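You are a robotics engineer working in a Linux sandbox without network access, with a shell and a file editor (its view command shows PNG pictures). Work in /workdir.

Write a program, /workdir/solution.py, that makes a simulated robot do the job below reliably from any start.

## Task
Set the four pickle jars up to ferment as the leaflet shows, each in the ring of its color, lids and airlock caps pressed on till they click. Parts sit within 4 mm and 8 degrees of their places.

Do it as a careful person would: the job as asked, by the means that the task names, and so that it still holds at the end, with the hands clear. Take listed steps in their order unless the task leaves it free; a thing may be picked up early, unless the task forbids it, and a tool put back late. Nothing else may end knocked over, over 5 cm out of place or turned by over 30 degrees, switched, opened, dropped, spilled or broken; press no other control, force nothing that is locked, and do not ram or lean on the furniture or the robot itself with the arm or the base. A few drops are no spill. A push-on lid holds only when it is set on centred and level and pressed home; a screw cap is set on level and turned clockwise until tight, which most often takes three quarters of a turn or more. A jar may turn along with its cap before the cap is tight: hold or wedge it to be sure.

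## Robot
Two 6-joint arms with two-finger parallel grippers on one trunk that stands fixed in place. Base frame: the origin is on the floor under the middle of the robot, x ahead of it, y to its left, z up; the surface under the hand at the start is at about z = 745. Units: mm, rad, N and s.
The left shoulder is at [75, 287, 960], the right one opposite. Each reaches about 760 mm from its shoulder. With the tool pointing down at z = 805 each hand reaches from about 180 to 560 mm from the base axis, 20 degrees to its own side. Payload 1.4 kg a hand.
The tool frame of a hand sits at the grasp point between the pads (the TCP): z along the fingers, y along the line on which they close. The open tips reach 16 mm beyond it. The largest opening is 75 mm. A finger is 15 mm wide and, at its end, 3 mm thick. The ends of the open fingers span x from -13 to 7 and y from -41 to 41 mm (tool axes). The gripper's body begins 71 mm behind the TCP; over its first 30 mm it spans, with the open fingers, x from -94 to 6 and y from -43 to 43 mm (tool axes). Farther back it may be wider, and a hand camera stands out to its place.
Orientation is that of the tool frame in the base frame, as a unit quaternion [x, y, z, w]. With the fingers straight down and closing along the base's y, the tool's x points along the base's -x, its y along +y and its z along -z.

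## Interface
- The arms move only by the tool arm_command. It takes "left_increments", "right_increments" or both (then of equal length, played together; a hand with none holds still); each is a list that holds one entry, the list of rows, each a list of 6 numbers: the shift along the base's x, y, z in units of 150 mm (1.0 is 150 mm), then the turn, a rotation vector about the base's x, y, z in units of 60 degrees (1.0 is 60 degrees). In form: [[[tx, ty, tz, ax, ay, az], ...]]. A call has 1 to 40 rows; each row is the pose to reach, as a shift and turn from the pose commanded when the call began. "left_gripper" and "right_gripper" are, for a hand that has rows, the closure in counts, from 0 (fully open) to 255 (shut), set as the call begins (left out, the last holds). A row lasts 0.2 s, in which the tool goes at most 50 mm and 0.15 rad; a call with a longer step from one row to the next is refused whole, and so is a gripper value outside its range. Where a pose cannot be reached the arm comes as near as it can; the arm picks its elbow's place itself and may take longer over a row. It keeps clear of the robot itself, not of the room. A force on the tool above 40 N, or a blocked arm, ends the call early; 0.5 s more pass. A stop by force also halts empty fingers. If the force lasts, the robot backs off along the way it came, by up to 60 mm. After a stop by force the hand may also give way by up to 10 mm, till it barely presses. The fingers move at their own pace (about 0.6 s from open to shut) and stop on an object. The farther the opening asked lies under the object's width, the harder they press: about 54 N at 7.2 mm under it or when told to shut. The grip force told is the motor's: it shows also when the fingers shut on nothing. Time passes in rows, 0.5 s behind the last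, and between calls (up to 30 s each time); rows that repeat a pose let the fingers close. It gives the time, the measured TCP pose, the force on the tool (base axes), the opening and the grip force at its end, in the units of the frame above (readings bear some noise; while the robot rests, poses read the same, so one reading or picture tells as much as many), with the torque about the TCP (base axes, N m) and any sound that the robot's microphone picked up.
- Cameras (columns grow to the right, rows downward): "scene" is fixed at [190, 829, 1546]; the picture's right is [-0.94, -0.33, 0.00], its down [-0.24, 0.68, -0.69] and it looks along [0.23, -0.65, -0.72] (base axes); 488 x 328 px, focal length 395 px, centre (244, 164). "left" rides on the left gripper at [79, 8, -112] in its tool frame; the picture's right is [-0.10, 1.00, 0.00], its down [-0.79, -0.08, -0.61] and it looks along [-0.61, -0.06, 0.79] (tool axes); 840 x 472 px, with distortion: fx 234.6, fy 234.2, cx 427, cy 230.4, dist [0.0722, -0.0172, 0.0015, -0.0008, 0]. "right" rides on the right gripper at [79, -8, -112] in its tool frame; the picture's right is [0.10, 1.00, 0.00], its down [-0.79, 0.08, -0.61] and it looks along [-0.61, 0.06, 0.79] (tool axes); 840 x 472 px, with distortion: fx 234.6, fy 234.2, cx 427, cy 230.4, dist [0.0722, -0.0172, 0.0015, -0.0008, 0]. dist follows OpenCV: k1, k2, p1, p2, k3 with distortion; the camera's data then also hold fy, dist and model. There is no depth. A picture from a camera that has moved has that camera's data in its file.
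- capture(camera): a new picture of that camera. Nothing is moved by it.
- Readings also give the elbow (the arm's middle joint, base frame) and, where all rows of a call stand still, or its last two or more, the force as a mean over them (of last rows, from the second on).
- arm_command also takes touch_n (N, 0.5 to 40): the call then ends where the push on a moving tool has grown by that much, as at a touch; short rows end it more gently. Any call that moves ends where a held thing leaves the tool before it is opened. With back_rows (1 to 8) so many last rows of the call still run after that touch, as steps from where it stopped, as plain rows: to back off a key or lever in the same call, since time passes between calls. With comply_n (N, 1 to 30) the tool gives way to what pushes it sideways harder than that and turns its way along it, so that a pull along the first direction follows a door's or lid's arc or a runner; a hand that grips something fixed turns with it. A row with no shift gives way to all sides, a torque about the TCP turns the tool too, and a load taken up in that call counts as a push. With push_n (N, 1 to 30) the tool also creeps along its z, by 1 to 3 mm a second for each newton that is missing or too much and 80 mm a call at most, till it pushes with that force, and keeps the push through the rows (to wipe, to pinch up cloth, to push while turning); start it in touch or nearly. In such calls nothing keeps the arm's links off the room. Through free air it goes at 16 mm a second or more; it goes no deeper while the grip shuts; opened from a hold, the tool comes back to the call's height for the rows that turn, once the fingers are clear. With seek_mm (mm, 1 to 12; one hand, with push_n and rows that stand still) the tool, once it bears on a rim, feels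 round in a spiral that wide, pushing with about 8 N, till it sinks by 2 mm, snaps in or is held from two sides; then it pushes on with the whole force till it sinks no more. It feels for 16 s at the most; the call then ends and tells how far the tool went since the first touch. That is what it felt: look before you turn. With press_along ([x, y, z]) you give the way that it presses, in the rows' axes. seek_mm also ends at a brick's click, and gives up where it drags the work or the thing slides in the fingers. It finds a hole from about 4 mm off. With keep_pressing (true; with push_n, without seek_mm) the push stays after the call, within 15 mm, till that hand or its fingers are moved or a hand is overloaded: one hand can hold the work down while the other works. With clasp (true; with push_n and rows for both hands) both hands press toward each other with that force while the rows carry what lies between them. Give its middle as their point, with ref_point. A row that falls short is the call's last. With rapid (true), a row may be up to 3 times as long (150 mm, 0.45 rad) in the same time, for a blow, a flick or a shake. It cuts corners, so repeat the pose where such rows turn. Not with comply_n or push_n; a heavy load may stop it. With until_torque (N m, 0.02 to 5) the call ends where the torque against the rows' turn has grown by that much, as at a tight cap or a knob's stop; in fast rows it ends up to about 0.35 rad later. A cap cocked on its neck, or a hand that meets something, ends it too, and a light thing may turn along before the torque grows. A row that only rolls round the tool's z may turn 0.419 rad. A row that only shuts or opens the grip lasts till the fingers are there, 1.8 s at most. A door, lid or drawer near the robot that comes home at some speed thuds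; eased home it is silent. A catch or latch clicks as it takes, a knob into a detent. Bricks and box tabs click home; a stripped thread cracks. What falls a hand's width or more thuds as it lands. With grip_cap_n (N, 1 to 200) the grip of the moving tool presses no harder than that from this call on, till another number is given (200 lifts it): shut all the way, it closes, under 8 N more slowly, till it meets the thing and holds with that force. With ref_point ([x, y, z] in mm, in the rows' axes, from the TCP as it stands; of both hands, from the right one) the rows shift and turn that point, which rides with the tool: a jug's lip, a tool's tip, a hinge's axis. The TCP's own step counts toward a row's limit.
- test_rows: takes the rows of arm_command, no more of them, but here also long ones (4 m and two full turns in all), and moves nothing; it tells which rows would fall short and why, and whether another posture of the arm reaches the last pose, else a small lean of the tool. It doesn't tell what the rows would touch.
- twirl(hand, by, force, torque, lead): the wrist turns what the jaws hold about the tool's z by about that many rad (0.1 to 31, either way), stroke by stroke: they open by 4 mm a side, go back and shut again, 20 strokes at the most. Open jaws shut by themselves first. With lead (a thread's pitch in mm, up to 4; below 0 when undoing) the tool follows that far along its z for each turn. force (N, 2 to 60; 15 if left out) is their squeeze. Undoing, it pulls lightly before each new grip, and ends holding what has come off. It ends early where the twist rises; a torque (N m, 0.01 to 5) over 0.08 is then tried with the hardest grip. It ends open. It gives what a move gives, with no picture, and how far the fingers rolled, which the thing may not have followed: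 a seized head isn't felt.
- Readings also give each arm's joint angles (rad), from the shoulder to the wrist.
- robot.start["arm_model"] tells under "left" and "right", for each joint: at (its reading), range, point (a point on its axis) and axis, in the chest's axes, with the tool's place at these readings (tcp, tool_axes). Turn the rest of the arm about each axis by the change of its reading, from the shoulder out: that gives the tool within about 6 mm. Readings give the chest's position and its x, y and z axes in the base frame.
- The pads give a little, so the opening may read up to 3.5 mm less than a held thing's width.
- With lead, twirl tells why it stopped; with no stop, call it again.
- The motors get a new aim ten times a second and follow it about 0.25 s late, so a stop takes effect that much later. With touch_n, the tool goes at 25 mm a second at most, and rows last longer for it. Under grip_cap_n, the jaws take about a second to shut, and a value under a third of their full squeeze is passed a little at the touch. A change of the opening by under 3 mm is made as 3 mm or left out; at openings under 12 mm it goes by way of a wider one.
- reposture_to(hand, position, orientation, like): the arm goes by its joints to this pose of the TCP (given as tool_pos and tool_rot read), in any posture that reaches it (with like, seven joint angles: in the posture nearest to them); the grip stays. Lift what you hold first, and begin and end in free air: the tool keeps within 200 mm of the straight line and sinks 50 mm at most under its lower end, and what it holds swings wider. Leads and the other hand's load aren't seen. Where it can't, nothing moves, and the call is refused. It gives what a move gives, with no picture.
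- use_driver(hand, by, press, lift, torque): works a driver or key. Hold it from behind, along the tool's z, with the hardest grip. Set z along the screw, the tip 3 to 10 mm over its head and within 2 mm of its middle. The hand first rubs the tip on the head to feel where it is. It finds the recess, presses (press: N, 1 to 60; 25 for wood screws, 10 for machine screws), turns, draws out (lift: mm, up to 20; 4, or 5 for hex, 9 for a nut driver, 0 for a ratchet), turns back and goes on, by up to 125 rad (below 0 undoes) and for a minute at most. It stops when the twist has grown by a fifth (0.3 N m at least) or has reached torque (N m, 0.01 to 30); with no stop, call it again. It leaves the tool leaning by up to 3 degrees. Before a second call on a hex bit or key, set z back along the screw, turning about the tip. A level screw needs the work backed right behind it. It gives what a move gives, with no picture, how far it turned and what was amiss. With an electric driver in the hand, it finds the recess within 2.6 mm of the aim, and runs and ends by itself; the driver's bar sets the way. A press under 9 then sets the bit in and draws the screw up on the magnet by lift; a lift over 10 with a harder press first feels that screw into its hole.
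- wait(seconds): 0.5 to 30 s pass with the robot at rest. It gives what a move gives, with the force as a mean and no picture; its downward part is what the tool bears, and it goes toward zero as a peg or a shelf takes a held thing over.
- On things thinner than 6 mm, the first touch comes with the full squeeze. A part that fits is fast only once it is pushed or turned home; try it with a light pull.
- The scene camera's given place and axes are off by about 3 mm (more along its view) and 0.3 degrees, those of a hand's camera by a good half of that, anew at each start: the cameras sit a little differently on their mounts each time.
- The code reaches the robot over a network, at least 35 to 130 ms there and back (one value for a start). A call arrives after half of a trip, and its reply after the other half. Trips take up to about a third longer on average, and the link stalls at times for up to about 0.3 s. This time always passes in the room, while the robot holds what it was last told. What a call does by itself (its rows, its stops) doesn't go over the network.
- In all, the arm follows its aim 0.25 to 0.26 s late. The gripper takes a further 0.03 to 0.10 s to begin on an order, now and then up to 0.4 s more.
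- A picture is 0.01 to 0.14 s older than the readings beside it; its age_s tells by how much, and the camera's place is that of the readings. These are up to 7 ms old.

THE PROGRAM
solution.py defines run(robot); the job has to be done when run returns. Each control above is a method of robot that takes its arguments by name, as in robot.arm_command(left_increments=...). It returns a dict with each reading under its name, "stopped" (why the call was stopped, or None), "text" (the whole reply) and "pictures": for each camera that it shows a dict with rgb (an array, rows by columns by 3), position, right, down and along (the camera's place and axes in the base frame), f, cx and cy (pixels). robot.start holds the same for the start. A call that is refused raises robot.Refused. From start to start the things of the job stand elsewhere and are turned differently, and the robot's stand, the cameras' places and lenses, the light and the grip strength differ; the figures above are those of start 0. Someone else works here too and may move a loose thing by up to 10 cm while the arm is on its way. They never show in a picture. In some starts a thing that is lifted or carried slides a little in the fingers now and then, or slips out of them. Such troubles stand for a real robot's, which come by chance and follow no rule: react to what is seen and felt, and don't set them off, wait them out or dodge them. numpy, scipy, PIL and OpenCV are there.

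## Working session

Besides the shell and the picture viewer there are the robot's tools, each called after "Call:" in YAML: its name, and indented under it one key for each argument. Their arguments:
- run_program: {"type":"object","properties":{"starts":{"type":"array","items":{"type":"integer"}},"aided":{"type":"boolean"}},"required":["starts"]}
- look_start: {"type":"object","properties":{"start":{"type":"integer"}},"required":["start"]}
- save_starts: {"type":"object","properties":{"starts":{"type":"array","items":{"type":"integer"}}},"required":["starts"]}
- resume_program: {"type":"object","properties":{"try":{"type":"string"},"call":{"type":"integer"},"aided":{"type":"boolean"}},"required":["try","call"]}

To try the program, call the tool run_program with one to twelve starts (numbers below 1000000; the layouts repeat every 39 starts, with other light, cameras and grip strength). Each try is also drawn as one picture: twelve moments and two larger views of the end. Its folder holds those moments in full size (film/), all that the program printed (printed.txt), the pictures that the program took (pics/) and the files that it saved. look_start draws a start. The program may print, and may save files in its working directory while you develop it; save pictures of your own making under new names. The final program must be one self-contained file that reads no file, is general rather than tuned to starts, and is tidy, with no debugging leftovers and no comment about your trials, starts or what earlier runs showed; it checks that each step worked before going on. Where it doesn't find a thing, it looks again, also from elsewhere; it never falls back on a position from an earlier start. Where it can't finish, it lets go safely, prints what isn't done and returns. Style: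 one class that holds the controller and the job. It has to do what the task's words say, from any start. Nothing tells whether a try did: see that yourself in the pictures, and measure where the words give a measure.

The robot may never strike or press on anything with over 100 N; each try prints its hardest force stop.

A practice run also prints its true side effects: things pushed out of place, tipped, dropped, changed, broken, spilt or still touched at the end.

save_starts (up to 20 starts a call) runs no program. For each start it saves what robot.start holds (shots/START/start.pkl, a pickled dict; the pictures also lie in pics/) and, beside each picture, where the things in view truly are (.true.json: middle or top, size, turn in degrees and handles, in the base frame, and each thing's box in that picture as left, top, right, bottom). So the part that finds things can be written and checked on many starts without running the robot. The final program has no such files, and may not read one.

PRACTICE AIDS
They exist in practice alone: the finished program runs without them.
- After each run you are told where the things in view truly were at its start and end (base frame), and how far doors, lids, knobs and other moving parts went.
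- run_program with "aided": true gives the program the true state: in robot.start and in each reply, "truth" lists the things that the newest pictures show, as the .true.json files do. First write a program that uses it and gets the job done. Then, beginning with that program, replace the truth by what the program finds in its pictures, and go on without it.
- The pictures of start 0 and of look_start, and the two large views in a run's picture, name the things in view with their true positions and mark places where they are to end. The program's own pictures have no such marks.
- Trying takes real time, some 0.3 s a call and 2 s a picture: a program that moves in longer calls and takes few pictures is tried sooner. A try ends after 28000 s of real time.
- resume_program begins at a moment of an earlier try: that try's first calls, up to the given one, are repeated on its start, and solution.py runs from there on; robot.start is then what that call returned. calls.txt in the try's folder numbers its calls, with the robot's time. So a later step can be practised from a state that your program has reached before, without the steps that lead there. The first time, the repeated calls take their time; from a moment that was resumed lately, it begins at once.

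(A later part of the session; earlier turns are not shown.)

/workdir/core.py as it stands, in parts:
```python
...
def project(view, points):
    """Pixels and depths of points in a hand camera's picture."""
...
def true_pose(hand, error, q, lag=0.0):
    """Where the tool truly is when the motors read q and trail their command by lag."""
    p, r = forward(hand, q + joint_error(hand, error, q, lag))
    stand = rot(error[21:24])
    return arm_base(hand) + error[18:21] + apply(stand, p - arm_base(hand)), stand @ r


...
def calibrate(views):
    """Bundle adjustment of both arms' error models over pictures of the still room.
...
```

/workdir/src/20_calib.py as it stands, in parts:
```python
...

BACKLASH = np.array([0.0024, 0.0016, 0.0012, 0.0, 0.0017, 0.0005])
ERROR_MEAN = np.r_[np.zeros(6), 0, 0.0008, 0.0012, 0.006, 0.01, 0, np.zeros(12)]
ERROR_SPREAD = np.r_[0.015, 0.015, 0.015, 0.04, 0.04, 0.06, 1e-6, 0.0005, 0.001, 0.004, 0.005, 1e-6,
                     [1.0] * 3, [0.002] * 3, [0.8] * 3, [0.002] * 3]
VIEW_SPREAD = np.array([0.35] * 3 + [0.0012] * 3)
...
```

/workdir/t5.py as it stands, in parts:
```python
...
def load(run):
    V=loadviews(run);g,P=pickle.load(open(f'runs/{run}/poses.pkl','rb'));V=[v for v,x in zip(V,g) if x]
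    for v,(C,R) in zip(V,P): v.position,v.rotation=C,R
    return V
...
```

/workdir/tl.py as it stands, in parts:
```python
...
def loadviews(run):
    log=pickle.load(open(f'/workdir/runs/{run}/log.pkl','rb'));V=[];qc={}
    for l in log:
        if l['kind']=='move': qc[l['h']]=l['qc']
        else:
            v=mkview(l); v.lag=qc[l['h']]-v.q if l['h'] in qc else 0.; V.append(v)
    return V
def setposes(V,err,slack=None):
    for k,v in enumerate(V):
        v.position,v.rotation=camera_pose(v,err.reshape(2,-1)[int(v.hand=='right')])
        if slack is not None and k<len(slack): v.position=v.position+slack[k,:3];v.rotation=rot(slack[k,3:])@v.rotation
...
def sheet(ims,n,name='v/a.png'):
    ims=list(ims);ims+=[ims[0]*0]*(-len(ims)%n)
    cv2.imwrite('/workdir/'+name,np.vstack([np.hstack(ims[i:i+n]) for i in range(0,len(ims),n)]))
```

```bash
cd /workdir && cat src/40_fit.py dev.py tl.py
```

```text
# --------------------------------------------------------------------------- contour fitting
# A thing is a record with its kind, its foot p and its rotation r, whose z is its axis. A twist
# is a shift and a turn about the thing's middle.


def middle(thing):
    return thing.p + thing.r[:, 2] * SHAPES[thing.kind].height / 2


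def twisted(thing, twist):
    centre, r = middle(thing), rot(twist[3:])
    return Record(**{**vars(thing), "p": centre + twist[:3] + r @ (thing.p - centre), "r": r @ thing.r})


def outline(thing, eye):
    """Points on a thing's edges as seen from the eye, each with the step to its neighbour."""
    figure, eye = SHAPES[thing.kind], thing.r.T @ (eye - thing.p)
    points, steps = [], []
    for x, y, radius, height in figure.circles:
        count = int(12 + 1.2 * radius)
        a = np.arange(count) * 2 * np.pi / count
        points.append(np.c_[x + radius * np.cos(a), y + radius * np.sin(a), np.full(count, height)])
        steps.append(np.c_[-np.sin(a), np.cos(a), 0 * a] * 2 * np.pi * radius / count)
    for x, y, radius, low, high in figure.walls:
        count = max(2, int((high - low) / 3))
        half = np.arccos(min(1, radius / np.hypot(eye[0] - x, eye[1] - y)))
        for a in np.arctan2(eye[1] - y, eye[0] - x) + np.array([-half, half]):
            heights = low + (high - low) * (np.arange(count) + 0.5) / count
            points.append(np.c_[np.tile([x + radius * np.cos(a), y + radius * np.sin(a)], (count, 1)), heights])
            steps.append(np.tile(UP * (high - low) / count, (count, 1)))
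    points, steps = np.vstack(points), np.vstack(steps)
    shown = ~blocked(eye, points, drum_solids(figure.opaque, -0.2))
    return points[shown] @ thing.r.T + thing.p, steps[shown] @ thing.r.T


def edge_marks(thing, view, reach, solids):
    """The picture's edges within reach (mm) across the thing's outline, or None if out of view.

    For each outline point: how its place across the edge (px) changes with a twist, the offsets
    and strengths of the edges near it, and its weight.
    """
    points, steps = outline(thing, view.position)
    pixels, depth = project(view, points)
    limit = np.array(view.rgb.shape[1::-1])
    keep = (depth > 40) & ((pixels > 3) & (pixels < limit - 4)).all(1)
    if keep.sum() >= 8:
        keep[keep] = ~blocked(view.position, points[keep], solids)
    if keep.sum() < 8:
        return None
    points, steps, pixels = points[keep], steps[keep], pixels[keep]
    slope = (project(view, points[:, None] + 0.1 * np.eye(3))[0] - pixels[:, None]) / 0.1
    along = apply(slope.transpose(0, 2, 1), steps)
    tangent = unit(along)
    normal = tangent[:, ::-1] * [1, -1]
    shift = apply(slope, normal)
    width = np.ceil(min(3 + reach * np.median(norm(shift)), 40))
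    offsets = np.arange(-width - 1, width + 1.1, 0.5)
    profile = 0
    for side in (-1.3, 0, 1.3):
        grid = ((pixels + side * tangent)[:, None] + offsets[:, None] * normal[:, None]).astype(np.float32)
        profile = profile + cv2.remap(view.smooth, grid, None, cv2.INTER_LINEAR, borderMode=cv2.BORDER_REPLICATE) / 3
    step = norm(profile[:, 3:] - profile[:, :-3]) / 1.5
    left, mid, right = step[:, :-2], step[:, 1:-1], step[:, 2:]
    peak = np.where((mid > left) & (mid >= right), mid, 0)
    where = offsets[2:-3] + 0.25 + 0.25 * (left - right) / np.minimum(left - 2 * mid + right, -1e-6)
    order = np.argsort(-peak, 1)[:, :int(2 + width / 2)]
    peak, where = np.take_along_axis(peak, order, 1), np.take_along_axis(where, order, 1)
    level = view.edge_level + 0.15 * peak[:, :1]
    return Record(slope=np.hstack([shift, np.cross(points - middle(thing), shift)]), where=where * (peak > 0),
                  strength=peak**2 / (peak**2 + level**2), weight=np.minimum(norm(along) / 3, 1),
                  width=width, pixels=pixels, normal=normal, view=view)


def edge_support(marks, offsets, blur):
    """How well offsets (px, one row for each outline point) are backed by edges: 0 to 1."""
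    near = np.exp(-0.5 * ((offsets[..., None] - marks.where[:, None]) / blur)**2)
    return (near * marks.strength[:, None]).max(-1)


def search_twist(all_marks, spread, random):
    """The twist that puts most of the outline on edges, by a narrowing random search."""
    grid = np.arange(-42, 42.1, 0.5)
    slope = np.vstack([m.slope for m in all_marks]) @ spread
    weight = np.concatenate([m.weight for m in all_marks])
    rows = (np.arange(len(slope)) * len(grid))[:, None]
    size = spread.shape[1]
    best, cloud = np.zeros((1, size)), random.normal(size=(1200, size))
    for blur, keep, shrink in ((1.8, 30, 0.35), (1.3, 12, 0.15), (0.9, 6, 0.06), (0.9, 1, 0)):
        table = np.vstack([edge_support(m, grid[None], blur) for m in all_marks]).astype(np.float32)
        cloud = np.vstack([best, cloud])
        cell = np.clip(slope @ cloud.T * 2 + 84.5, 0, len(grid) - 1).astype(np.int32)
        score = weight @ table.ravel()[rows + cell] / weight.sum() - 0.004 * np.sum(cloud**2, 1)
        best = cloud[np.argsort(-score)[:keep]]
        cloud = np.repeat(best, 480 // keep, 0) + shrink * random.normal(size=(480 // keep * keep, size))
    return spread @ best[0]


def solve_marks(groups, prior, start, blurs):
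    """Robust least squares over (marks, design matrix) pairs with a unit normal prior at prior."""
    state = start
    for blur in blurs:
        h, g = np.eye(len(state)), prior.copy()
        for marks, design in groups:
            near = np.exp(-0.5 * (((design @ state)[:, None] - marks.where) / blur)**2) * marks.strength
            total = near.sum(1)
            aim = (near * marks.where).sum(1) / (total + 1e-9)
            weight = marks.weight * total / (total + 0.25) / (0.6 + blur)**2
            h += design.T @ (design * weight[:, None])
            g += design.T @ (aim * weight)
        state = np.linalg.solve(h, g)
    return state, np.linalg.inv(h)


def camera_design(marks, thing):
    """How the outline's offsets change with a shift and a turn of the camera."""
    shift, spin = marks.slope[:, :3], marks.slope[:, 3:]
    return -np.hstack([shift, spin + np.cross(middle(thing) - marks.view.position, shift)])


import numpy as np, pickle, time
from kin import *
SG={'left':1,'right':-1}
def rq(r,h): return np.delete(np.array(r[h+'_joint angles']),2)
class Dev:
    def __init__(s,robot):
        s.robot=robot; s.log=[]; s.last=robot.start
        s.cmd={h:fk(SG[h],rq(robot.start,h)) for h in SG}
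        s.qc={h:rq(robot.start,h) for h in SG}
    def rows(s,h,poses,**k):
        p0,R0=s.cmd[h]
        rows=[list((p-p0)/150)+list(Rot.from_matrix(R@R0.T).as_rotvec()/np.radians(60)) for p,R in poses]
        r=s.robot.arm_command(**{h+'_increments':[rows]},**k)
        s.cmd[h]=poses[-1]; s.qc[h]=ik(SG[h],*poses[-1]); s.last=r
        s.log.append(dict(kind='move',h=h,qc=s.qc[h].copy(),r=r,k=k))
        if r['stopped']: print('STOP',r['stopped'])
        return r
    def joints(s,h,q,hold=0,speed=1,**k):
        q0=s.qc[h]; n=1
        while True:
            P=[fk(SG[h],q0+(q-q0)*t) for t in np.linspace(0,1,n+1)]
            if all(np.linalg.norm(a[0]-b[0])<45*speed and Rot.from_matrix(a[1]@b[1].T).magnitude()<.135*speed for a,b in zip(P,P[1:])): break
            n+=1
        return s.rows(h,P[1:]+[P[-1]]*hold,**k)
    def go(s,h,p,R,**k):
        q=ik(SG[h],np.array(p,float),R); assert ok(q),(p,q)
        return s.joints(h,q,**k)
    def cap(s,h):
        r=s.robot.capture(camera=h)
        s.log.append(dict(kind='cap',h=h,pic=r['pictures'][h],truth=r.get('truth'),r=s.last))
        return r['pictures'][h]
    def save(s): pickle.dump(s.log,open('log.pkl','wb'))
# offline helpers
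import pickle,time,sys
from core import *
np.set_printoptions(precision=2,suppress=True,linewidth=200)
def mkview(l,lag=0.):
    p=l['pic'];h=l['h'];R=np.array([p['right'],p['down'],p['along']]).T;u,_,v=np.linalg.svd(R);R=u@v
    free=np.full(p['rgb'].shape[:2],255,np.uint8)
    poly=np.array([[350,180],[505,180],[640,305],[590,410],[560,472],[320,472],[285,410],[220,310]])
    cv2.fillPoly(free,[poly],0)
    return Record(hand=h,q=np.delete(l['r'][h+'_joint angles'],2),lag=lag,rgb=p['rgb'],told=(np.array(p['position']),R),position=np.array(p['position']),rotation=R,focal=np.array([p['f'],p['fy']]),centre=np.array([p['cx'],p['cy']]),dist=np.array(p['dist']),free=free,opening=l['r'][h+'_grip_width'],reading=l['r'])
def loadviews(run):
    log=pickle.load(open(f'/workdir/runs/{run}/log.pkl','rb'));V=[];qc={}
    for l in log:
        if l['kind']=='move': qc[l['h']]=l['qc']
        else:
            v=mkview(l); v.lag=qc[l['h']]-v.q if l['h'] in qc else 0.; V.append(v)
    return V
def setposes(V,err,slack=None):
    for k,v in enumerate(V):
        v.position,v.rotation=camera_pose(v,err.reshape(2,-1)[int(v.hand=='right')])
        if slack is not None and k<len(slack): v.position=v.position+slack[k,:3];v.rotation=rot(slack[k,3:])@v.rotation
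def prep(V):
    for v in V:
        v.smooth=cv2.GaussianBlur(v.rgb.astype(np.float32),(0,0),0.6); v.edge_level=5.
def thing(kind,centre,yaw=0,axis=UP):
    r=align(UP,unit(axis))@turn(2,np.radians(yaw))
    return Record(kind=kind,p=np.array(centre,float)-r[:,2]*SHAPES[kind].height/2,r=r)
def draw(things,view,box=None,s=4,col=(0,255,0)):
    pts=[outline(t,view.position)[0] for t in things];uv,d=project(view,np.vstack(pts));uv=uv[d>0]
    if box is None:
        c=project(view,middle(things[0]))[0];w=max(np.abs(project(view,pts[0])[0]-c).max()*1.25,12)
    else: c,w=box
    S=s if s>20 else int(2*w*s);k=S/(2*w)
    M=np.array([[-k,0,S/2+k*c[0]],[0,-k,S/2+k*c[1]]])
    im=cv2.warpAffine(view.rgb[...,::-1].copy(),M,(S,S),flags=cv2.INTER_CUBIC)
    for u in uv@M[:,:2].T+M[:,2]:
        if 0<=u[0]<S and 0<=u[1]<S: cv2.circle(im,(int(u[0]*8),int(u[1]*8)),8,col,-1,cv2.LINE_AA,3)
    return im
def sheet(ims,n,name='v/a.png'):
    ims=list(ims);ims+=[ims[0]*0]*(-len(ims)%n)
    cv2.imwrite('/workdir/'+name,np.vstack([np.hstack(ims[i:i+n]) for i in range(0,len(ims),n)]))
```

```bash
cd /workdir && cat solution.py kin.py t5.py; ls runs/008_start25 runs/008_start25/pics; ls runs
```

```text
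import sys; sys.path.insert(0,'/workdir')
from dev import *
def run(robot):
    d=Dev(robot)
    d.go('right',[330,-250,1000],ori(10,10))
    d.go('left',[300,330,1000],ori(0,10))
    def look(h,T,yaw,pitch,dist,off=22):
        R=ori(yaw,pitch); c=np.array([79,8*SG[h],-113.]); a=np.radians(37.5-off); v=np.array([-np.sin(a),0,np.cos(a)])
        p=np.array(T)-R@(c+v*dist)
        if not ok(ik(SG[h],p,R)): print('no',T,p); return
        d.go(h,p,R,hold=1); d.cap(h); print('look',T,p)
    for yaw in (0,45,90,135):
      d.go('right',[420 if yaw<100 else 330,-60,860],ori(yaw,0),hold=2,right_gripper=0)
      T=[420 if yaw<100 else 330,-60,930]
      look('left',T,-80,70,300)
      if yaw!=45:
        d.go('right',[420 if yaw<100 else 330,-60,860],ori(yaw,0),hold=3,right_gripper=255); d.cap('left');d.cap('right')
      look('left',T,-80,35,330)
      d.go('left',[400,250,1020],ori(-60,40))
    d.save()
import numpy as np
from scipy.spatial.transform import Rotation as Rot
LO=np.array([-2.583,-1.536,0.035,-1.536,0.035,-2.059]);HI=np.array([3.019,2.059,3.054,1.536,3.107,2.059])
def rx(a): c,s=np.cos(a),np.sin(a); return np.array([[1,0,0],[0,c,-s],[0,s,c]])
def ry(a): c,s=np.cos(a),np.sin(a); return np.array([[c,0,s],[0,1,0],[-s,0,c]])
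def rz(a): c,s=np.cos(a),np.sin(a); return np.array([[c,-s,0],[s,c,0],[0,0,1]])
TOOL=ry(np.pi/2)
def fk(sg,q,pts=False):
    # sg=+1 left, -1 right
    R=rz(-sg*q[0]); S=np.array([60,300*sg,960.])+R@[20,0,0]
    R=R@ry(q[1]); E=S+R@[0,0,264]
    R=R@ry(q[2]-np.pi/2); P=E+R@[245,0,60]
    R=R@ry(q[3]); W=P+R@[74,0,0]
    R=R@rz(sg*(q[4]-np.pi/2))@rx(-sg*q[5])@TOOL
    p=W+R@[44,0,166.3]
    return (p,R,S,E,P,W) if pts else (p,R)
FL=np.hypot(245,60);FA=np.arctan2(60,245)
def ik(sg,p,R):
    W=p-R@[44,0,166.3]-[60,300*sg,960]
    az=np.arctan2(W[1],W[0]); A=rz(-az)@R@TOOL.T
    z=A[:,0]; yaw=np.arcsin(np.clip(z[1],-1,1)); pit=np.arctan2(-z[2],z[0])
    if pit<-np.pi/2: pit+=2*np.pi
    B=(ry(pit)@rz(yaw)).T@A; roll=np.arctan2(B[2,1],B[1,1])
    r=np.hypot(W[0],W[1])-20-74*np.cos(pit); h=W[2]+74*np.sin(pit)
    d2=r*r+h*h; c=(d2-264**2-FL**2)/(2*264*FL)
    if abs(c)>1: return None
    e=np.arccos(c)
    q1=np.arctan2(r,h)-np.arctan2(FL*np.sin(e),264+FL*c); q2=e+FA
    return np.array([-sg*az,q1,q2,pit-q1-q2+np.pi/2,sg*yaw+np.pi/2,-sg*roll])
def ok(q,m=0.05): return q is not None and (q>LO+m).all() and (q<HI-m).all() and q[2]>0.45
D=np.diag([-1.,1,-1])
def ori(yaw,pitch): return rz(np.radians(yaw))@ry(-np.radians(pitch))@D
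if __name__=='__main__':
    import pickle
    np.set_printoptions(precision=3,suppress=True,linewidth=200)
    log=pickle.load(open('runs/004_start0/log.pkl','rb'))
    for r in log[:7:2]:
        for h,sg in (('left',1),('right',-1)):
            q=np.delete(r[h+'_joint angles'],2);p,R=fk(sg,q)
            print(p-r[h+'_tool_pos'],(Rot.from_matrix(R)*Rot.from_quat(r[h+'_tool_rot']).inv()).as_rotvec(),ik(sg,p,R)-q)
    for z in (762,800,840,880,930,980):
        o=[]
        for pit in (-15,0,10,20,30,45,60,75,90):
            rs=[r for r in range(80,900,5) if ok(ik(1,np.array([60+r,300,z]),ori(0,pit)))]
            o.append(f'{pit}:{rs[0]}-{rs[-1]}' if rs else f'{pit}:-')
        print(z,*o)
    from truthlib import truth
    for i in range(39):
        T=truth(i); c=T[0]; 
        d=lambda t,sg: int(np.hypot(t['centre'][0]-60,t['centre'][1]-300*sg))
        ring=[np.array(c['centre'])+rz(np.radians(c['yaw']))@[a*48,b*48,0] for a in (1,-1) for b in (1,-1)]
        f=lambda n,sg: sorted(d(t,sg) for t in T if t['name'].endswith(n))
        print(i,'ringL',sorted(d({'centre':r},1) for r in ring),'ringR',sorted(d({'centre':r},-1) for r in ring),'jar',f('jar',1),'w',f('weight',1)[::3],'lid',f('lid',-1),'air',f('airlock',-1)[::3])
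from t3 import *
import core
def load(run):
    V=loadviews(run);g,P=pickle.load(open(f'runs/{run}/poses.pkl','rb'));V=[v for v,x in zip(V,g) if x]
    for v,(C,R) in zip(V,P): v.position,v.rotation=C,R
    return V
if __name__=='__main__':
    D=[(load(r),truth(s)) for r,s in (('005_start25',25),('005_start18',18))]
    out=[]
    for kind,rm,hm in (('caddy',45,42),('jar',36,104),('weight',26,32),('lid',34,32),('airlock',20,66),('cap',22,18)):
        rs=np.arange(1,rm,.33);hs=np.arange(hm,-4,-.33);acc=np.zeros((len(hs),len(rs)));wal=acc.copy();n=0;nw=0
        a=np.arange(24)*np.pi/12
        for V,T in D:
            for x in T:
                if x['tilt'] or x['name'].split()[-1]!=kind: continue
                foot=np.array([*x['centre'][:2],x['foot_top_z'][0]])
                for c in ([foot] if kind!='caddy' else [foot+turn(2,np.radians(x['yaw']))@[*o,0] for o in RING_PLACES.values()]):
                    for v in V:
                        uv,d=project(v,c+[0,0,hm/2])
                        if d<0 or norm(c-v.position)>330 or not(30<uv[0]<810 and 25<uv[1]<440) or not v.free[int(uv[1]),int(uv[0])]: continue
                        im=v.rgb.astype(np.float32);gx=cv2.Sobel(im,-1,1,0)/8;gy=cv2.Sobel(im,-1,0,1)/8
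                        def resp(P,tan):
                            uv=project(v,P)[0].astype(np.float32);t=unit(project(v,P+tan*.1)[0]-uv)
                            g=norm(cv2.remap(gx,uv,None,1)*t[...,1:]-cv2.remap(gy,uv,None,1)*t[...,:1]);return g/(g+12)
                        e=v.position-c;az=np.arctan2(e[1],e[0])
                        for b in a:
                            P=c+np.stack(np.broadcast_arrays(rs*np.cos(b),rs*np.sin(b),hs[:,None]),-1);acc+=resp(P,np.array([-np.sin(b),np.cos(b),0]));n+=1
                        for sg in (1,-1):
                            b=az+sg*np.arccos(rs/norm(e[:2]));P=c+np.stack(np.broadcast_arrays(rs*np.cos(b),rs*np.sin(b),hs[:,None]),-1);wal+=resp(P,UP);nw+=1
        pk=np.argwhere((ndimage.maximum_filter(acc,7)==acc));pk=sorted(pk,key=lambda k:-acc[tuple(k)])[:7]
        print(kind,nw//2,[(round(float(rs[j]),1),round(float(hs[i]),1),round(float(acc[i,j]/n),2)) for i,j in pk])
        print('   walls',[(int(round(hs[i])),round(float(rs[wal[i].argmax()]),1)) for i in range(0,len(hs),9)])
        for A in (acc,wal):
            im=np.zeros((330,len(rs)+4),np.uint8);im[-len(hs):,:len(rs)]=(A-A.min())/(A.max()-A.min())*255;out.append(im)
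    cv2.imwrite('v/a.png',cv2.resize(cv2.applyColorMap(np.hstack(out),cv2.COLORMAP_INFERNO),None,fx=1.7,fy=1.7))
runs/008_start25:
calls.txt
film
film.png
log.pkl
pics
printed.txt
solution.py

runs/008_start25/pics:
000_left.json
000_left.png
000_right.json
000_right.png
000_scene.json
000_scene.png
006_left.json
006_left.png
009_left.json
009_left.png
010_right.json
010_right.png
012_left.json
012_left.png
017_left.json
017_left.png
019_left.json
019_left.png
024_left.json
024_left.png
027_left.json
027_left.png
028_right.json
028_right.png
030_left.json
030_left.png
035_left.json
035_left.png
037_left.json
037_left.png
038_right.json
038_right.png
041_left.json
041_left.png
002_start1
004_start0
005_start18
005_start25
006_start25
007_start25
008_start25
```

```bash
cd /workdir && cat > t6.py <<'E'
from tl import *
import glob
fs=sorted(glob.glob('runs/008_start25/pics/0*_left.png'))[1:]
ims=[cv2.imread(f)[::-1,::-1][60:460,170:670] for f in fs]
sheet(ims,4)
print(fs)
E
python3 t6.py
```

```text
['runs/008_start25/pics/006_left.png', 'runs/008_start25/pics/009_left.png', 'runs/008_start25/pics/012_left.png', 'runs/008_start25/pics/017_left.png', 'runs/008_start25/pics/019_left.png', 'runs/008_start25/pics/024_left.png', 'runs/008_start25/pics/027_left.png', 'runs/008_start25/pics/030_left.png', 'runs/008_start25/pics/035_left.png', 'runs/008_start25/pics/037_left.png', 'runs/008_start25/pics/041_left.png']
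```

View /workdir/v/a.png

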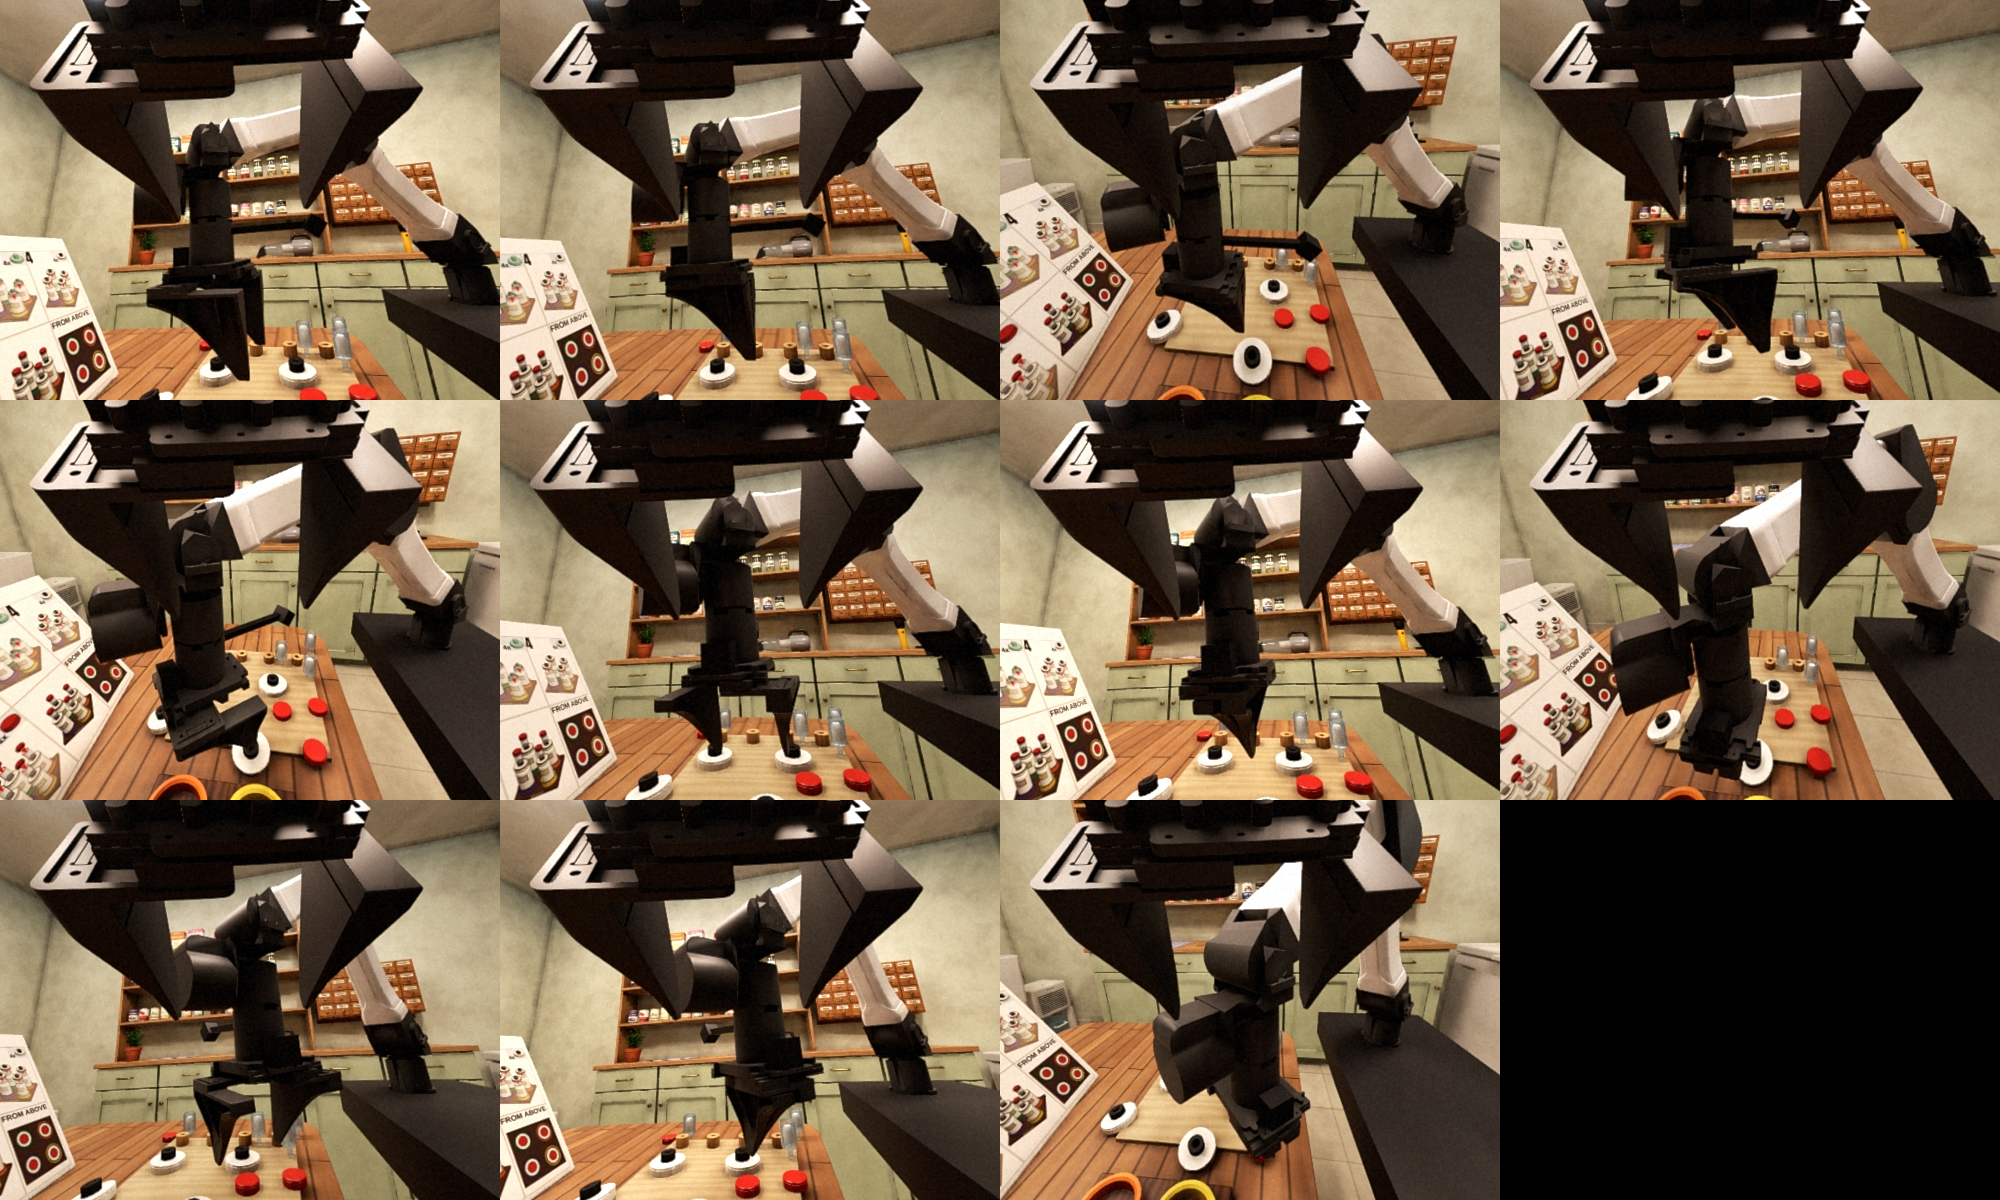

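```bash
cd /workdir && cat t3.py an2.py | head -90; python3 - <<'E'
import re
s=open('src/20_calib.py').read()
s=s.replace('''BACKLASH = np.array([0.0024, 0.0016, 0.0012, 0.0, 0.0017, 0.0005])
ERROR_MEAN = np.r_[np.zeros(6), 0, 0.0008, 0.0012, 0.006, 0.01, 0, np.zeros(12)]
ERROR_SPREAD = np.r_[0.015, 0.015, 0.015, 0.04, 0.04, 0.06, 1e-6, 0.0005, 0.001, 0.004, 0.005, 1e-6,
                     [1.0] * 3, [0.002] * 3, [0.8] * 3, [0.002] * 3]''','''BACKLASH = np.array([0.0024, 0.0014, 0.0007, 0.001, 0.0022, 0.0015])
ERROR_MEAN = np.r_[np.zeros(6), 0, 0.0008, 0.0005, 0.006, 0.018, 0, np.zeros(10), -0.015, 0]
ERROR_SPREAD = np.r_[0.015, 0.015, 0.015, 0.04, 0.04, 0.06, 1e-6, 0.0005, 0.001, 0.004, 0.008, 1e-6,
                     [1.5] * 3, [0.003] * 3, [3.0] * 3, 0.004, 0.012, 0.002]''')
open('src/20_calib.py','w').write(s)
E
python3 build.py; cat build.py
```

```text
from tl import *
from truthlib import truth
import core
NOS=np.zeros((0,14,4))
def marks(t,v,reach):
    m=edge_marks(t,v,reach,NOS)
    if m is None: return None
    ok=v.free[m.pixels[:,1].astype(int),m.pixels[:,0].astype(int)]>0
    m.weight=m.weight*ok
    return m if ok.sum()>8 else None
def anchor(run,st,extra=None):
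    V=loadviews(run);err,cov,pts=pickle.load(open(f'runs/{run}/cal.pkl','rb'));
    if extra: V+=loadviews(extra)
    setposes(V,err);prep(V)
    T=truth(st);c=T[0];cad=thing('caddy',[*c['centre'][:2],762.5],c['yaw']+(0 if 1 else 0))
    rng=np.random.default_rng(0)
    t=cad
    for sp in (6,2):
        M=[m for m in (marks(t,v,3*sp) for v in V[::3]) if m]
        t=twisted(t,search_twist(M,np.diag([sp,sp,sp,.002*sp,.002*sp,.002*sp]),rng))
    print('caddy found',t.p-cad.p,np.degrees(rotvec(t.r@cad.r.T)))
    # free per-view poses moved by the rigid transform, then refit
    G=cad.r@t.r.T
    for v in V: v.position=G@(v.position-t.p)+cad.p;v.rotation=G@v.rotation
    things=[cad]+[thing(x['name'].split()[-1],x['centre']) for x in T if x['tilt']==0 and x['name'].split()[-1] in('lid','cap','weight')]
    return V,things,T
if __name__=='__main__':
    V,things,T=anchor('005_start25',25,'007_start25')
    for v in V:
        for it in range(3):
            G=[(m,camera_design(m,t)*[2,2,2,.006,.006,.006]) for t in things for m in [marks(t,v,3)] if m]
            x,c=solve_marks(G,np.zeros(6),np.zeros(6),[3,2,1.5,1,.8] if it==0 else [1,.8,.7]);x*=[2,2,2,.006,.006,.006]
            v.position=v.position+x[:3];v.rotation=rot(x[3:])@v.rotation
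    pickle.dump([(v.position,v.rotation) for v in V],open('runs/005_start25/poses.pkl','wb'))
    allt=things+[thing(x['name'].split()[-1],x['centre']) for x in T if x['tilt']==0 and x['name'].split()[-1] in('jar','airlock')]
    sheet([draw(allt,V[k],(np.array([420,150]),140),500) for k in (42,52,72,74,76,78,80,82)],4)
import sys
from sfm import *
from an1 import jac
from scipy.optimize import least_squares
def grav(sg,q):
    # torque of gravity about each joint from rough point masses
    def U(q):
        p,R,S,E,P,W=fk(sg,q,True)
        return 9.81e-3*(1.0*((S+E)/2)[2]+.4*E[2]+.6*((E+P)/2)[2]+.4*P[2]+.45*W[2]+.9*(W+R@[0,0,70])[2])
    return np.array([-(U(q+np.eye(6)[i]*1e-4)-U(q))/1e-4 for i in range(6)])
for run in sys.argv[1:]:
    log=pickle.load(open(f'runs/{run}/log.pkl','rb'));s=pickle.load(open(f'runs/{run}/sfm.pkl','rb'))
    D=[];cnt=np.bincount(s['ci'][s['e']<1],minlength=72);k=0
    for i,l in enumerate(log):
        if l['kind']=='cap':
            h=l['h'];q=rq(l['r'],h);p=np.array(l['r'][h+'_tool_pos']);Rt=fk(SG[h],q)[1]
            if cnt[k]>110: D.append(dict(h=h,q=q,C=s['C'][k],R=s['R'][k],c=Rt.T@(s['C0'][k]-p),Rc=Rt.T@s['R0'][k],g=grav(SG[h],q),lag=log[i-1]['qc']-q))
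            k+=1
    M={h:(np.mean([d['c'] for d in D if d['h']==h],0),Rot.from_matrix([d['Rc'] for d in D if d['h']==h]).mean().as_matrix()) for h in SG}
    def res(x,use,raw=False):
        o=[];G=Rot.from_rotvec(x[:3]*.01).as_matrix()
        for d in D:
            a=x[7:].reshape(2,-1)[int(d['h']=='right')].reshape(-1,6)*np.array(use)[:,None]
            q=d['q']+.01*(a[0]+a[1]*d['g']+a[2]*np.tanh(d['lag']/.005)+a[3]*np.tanh(d['g']/.1)+a[6]*np.sin(d['q'])+a[7]*np.cos(d['q']))
            p,R=fk(SG[d['h']],q);c,Rc=M[d['h']]
            C=p+R@(c+a[4,:3]);Rm=R@Rot.from_rotvec(a[4,3:]*.003).as_matrix()@Rc
            B=Rot.from_rotvec(a[5,3:]*.003).as_matrix();o0=np.array([60,300*SG[d['h']],900]);C=B@(C-o0)+o0+a[5,:3];Rm=B@Rm
            Ct=G@(d['C']-[400,0,900])*(1+x[6]*.01)+[400,0,900]+x[3:6]
            o.append(np.r_[C-Ct,Rot.from_matrix(Rm@(G@d['R']).T).as_rotvec()*300])
        return np.array(o) if raw else np.r_[np.ravel(o),x*.05,x[7:].reshape(2,-1,6)[:,4].ravel()*.5]
    for use in ([1,0,0,0,1,0,0,0],[1,1,0,0,1,0,0,0],[1,1,1,0,1,0,0,0],[1,1,1,1,1,0,0,0],[1,1,1,1,1,1,0,0],[1,1,1,1,1,1,1,1]):
        act=np.r_[np.ones(7),np.tile(np.repeat(use,6),2)]>0
        def full(y): x=np.zeros(len(act));x[act]=y;return x
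        y=np.zeros(act.sum())
        for it in range(3):
            r0=res(full(y),use);J=np.array([(res(full(y+e*1e-3),use)-r0)/1e-3 for e in np.eye(len(y))]).T;y=y-np.linalg.lstsq(J,r0,rcond=None)[0]
        x=full(y);r=res(x,use,True)
        print(run,use,'rms mm',r[:,:3].std(0),'deg',np.degrees(r[:,3:].std(0)/300))
        if sum(use) in(5,6): print(x[:7]);print(np.hstack(x[7:].reshape(2,-1,6))[:6])
import glob,sys
parts=sorted(glob.glob('/workdir/src/*.py'))
txt=''.join(open(p).read() for p in parts)
open('/workdir/core.py','w').write(txt)
if 'final' in sys.argv: open('/workdir/solution.py','w').write(txt)
```

```bash
cd /workdir && export OMP_NUM_THREADS=1 && cat > t7.py <<'E'
from tl import *
V=loadviews('005_start25')
err,cov,pts,med=calibrate(V[::3]);print(med);print(err.reshape(2,4,6)*1000)
pickle.dump((err,cov,pts),open('runs/005_start25/cal2.pkl','wb'))
E
time python3 t7.py; cat > t8.py <<'E'
from tl import *
err,cov,pts=pickle.load(open('runs/005_start25/cal2.pkl','rb'))
V=[v for v in loadviews('008_start25') if v.hand=='left'];setposes(V,err)
ax=[np.arange(-150,111,2.),np.arange(-100,101,2.),np.arange(-200,25,2.)]
G=np.stack(np.meshgrid(*ax,indexing='ij'),-1).reshape(-1,3)
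out=[]
for opn in (1,0):
    keep=np.ones(len(G),bool)
    for v in V:
        r=v.reading;w=r['right_grip_width']
        p,R=true_pose('right',err[24:],np.delete(r['right_joint angles'],2))
        dark=cv2.dilate((v.rgb.max(2)<75).astype(np.uint8),np.ones((2,2)))
        uv,d=project(v,G@R.T+p);i=np.round(uv).astype(int);ok=(d>0)&(i>=0).all(1)&(i<[840,472]).all(1)
        if (w>40)!=opn: ok&=G[:,2]<-100
        keep[ok]&=dark[i[ok,1],i[ok,0]]>0
    K=keep.reshape([len(a) for a in ax])
    for a in (1,0):
        im=cv2.resize((np.minimum(K.sum(a)*12,200)+50*K.any(a)).astype(np.uint8).T,None,fx=4,fy=4,interpolation=0);im=cv2.cvtColor(im,cv2.COLOR_GRAY2BGR)
        A=ax[1-a]
        for x in range(-140,111,20):
            u=int((x-A[0])*2+2);cv2.line(im,(u,0),(u,460),(0,120,0),1);cv2.putText(im,str(x),(u-12,10),0,.33,(0,255,255))
        for z in range(-200,25,20):
            u=int((z+200)*2+2);cv2.line(im,(0,u),(600,u),(0,120,0),1);cv2.putText(im,str(z),(0,u),0,.33,(0,255,255))
        out.append(im)
cv2.imwrite('v/a.png',np.hstack(out))
E
python3 t8.py
```

```text
0.23665809867800686
[[[    0.86     6.79     2.36    12.69     4.55    30.21]
  [    0.       0.6      0.06     4.76    19.1      0.  ]
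  [-2350.7   -417.35  2439.26     1.41    -1.15     0.07]
  [   82.04  2242.73   961.83    -1.74   -13.85    -0.02]]

 [[    2.16    -1.16    10.25    15.14    17.89    99.04]
  [    0.       0.88     0.47     4.74    10.42     0.  ]
  [-2484.12  2059.85   175.06    -1.42    -0.98    -0.68]
  [  -59.13 -2229.7   -933.8      0.72   -16.46     0.04]]]
real	0m13.447s
user	0m13.941s
sys	0m0.239s
```

View /workdir/v/a.png

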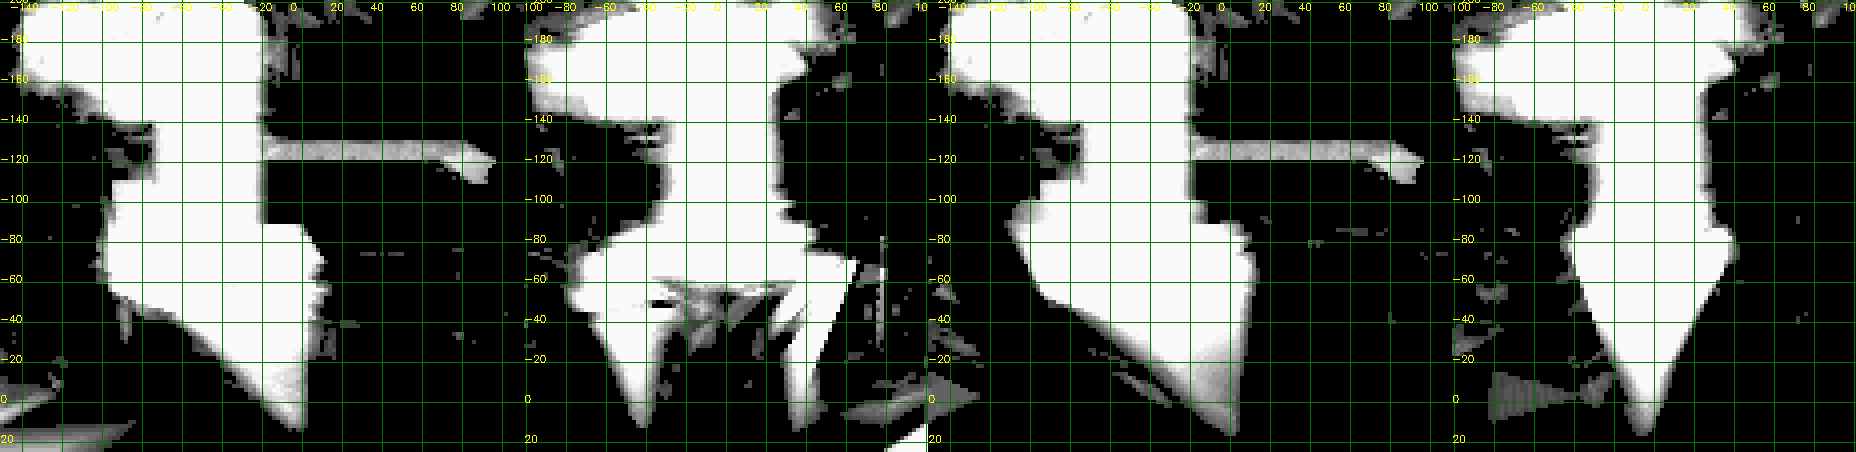

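```bash
cd /workdir && export OMP_NUM_THREADS=1 && cat > t9.py <<'E'
from tl import *
err,cov,pts=pickle.load(open('runs/005_start25/cal2.pkl','rb'))
V=loadviews('008_start25');setposes(V,err)
FINGER=[(16,-5,4,0,3),(0,-13,5,0,8),(-20,-30,6,0,16),(-40,-58,6,0,26),(-58,-94,6,0,33),(-71,-94,6,0,38)]
BODY=[[(-71,-94,6,-43,43),(-90,-94,6,-43,43)],[(-90,-98,-16,-30,30),(-112,-98,-16,-30,30)],[(-112,-74,-16,-30,30),(-200,-74,-16,-30,30)],[(-120,-16,90,-14,-2),(-132,-16,90,-14,-2)],[(-106,72,98,-20,4),(-132,72,98,-20,4)],[(-105,-140,-80,-30,30),(-190,-140,-80,-30,30)]]
def secs(w):
    o=[]
    for L in BODY+[[(z,a,b,s*(c+w/2),s*(d+w/2)) for z,a,b,c,d in FINGER] for s in (1,-1)]:
        o.append(np.array([[(a,c,z),(b,c,z),(b,d,z),(a,d,z)] for z,a,b,c,d in L]))
    return o
ims=[]
for k in (0,1,6,7,9,2):
    v=V[k];r=v.reading
    if v.hand=='right': r=V[k-1].reading
    p,R=true_pose('right',err[24:],np.delete(r['right_joint angles'],2));w=r['right_grip_width']
    c=project(v,p+R@[-20,0,-60 if v.hand=='left' else -20])[0];hw=110 if v.hand=='left' else 160;S=640;kk=S/2/hw
    M=np.array([[-kk,0,S/2+kk*c[0]],[0,-kk,S/2+kk*c[1]]])
    im=cv2.warpAffine((255*(v.rgb[...,::-1]/255.)**.5).astype(np.uint8),M,(S,S),flags=cv2.INTER_CUBIC)
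    for L in secs(w)[0 if v.hand=='left' else 6:]:
        uv=project(v,L@R.T+p)[0]@M[:,:2].T+M[:,2]
        for s in uv: cv2.polylines(im,[s.astype(np.int32)],True,(0,255,0),1)
        for j in range(4): cv2.polylines(im,[uv[:,j].astype(np.int32)],False,(0,255,255),1)
    ims.append(im)
sheet(ims,3)
E
python3 t9.py
```

```text
(no output)
```

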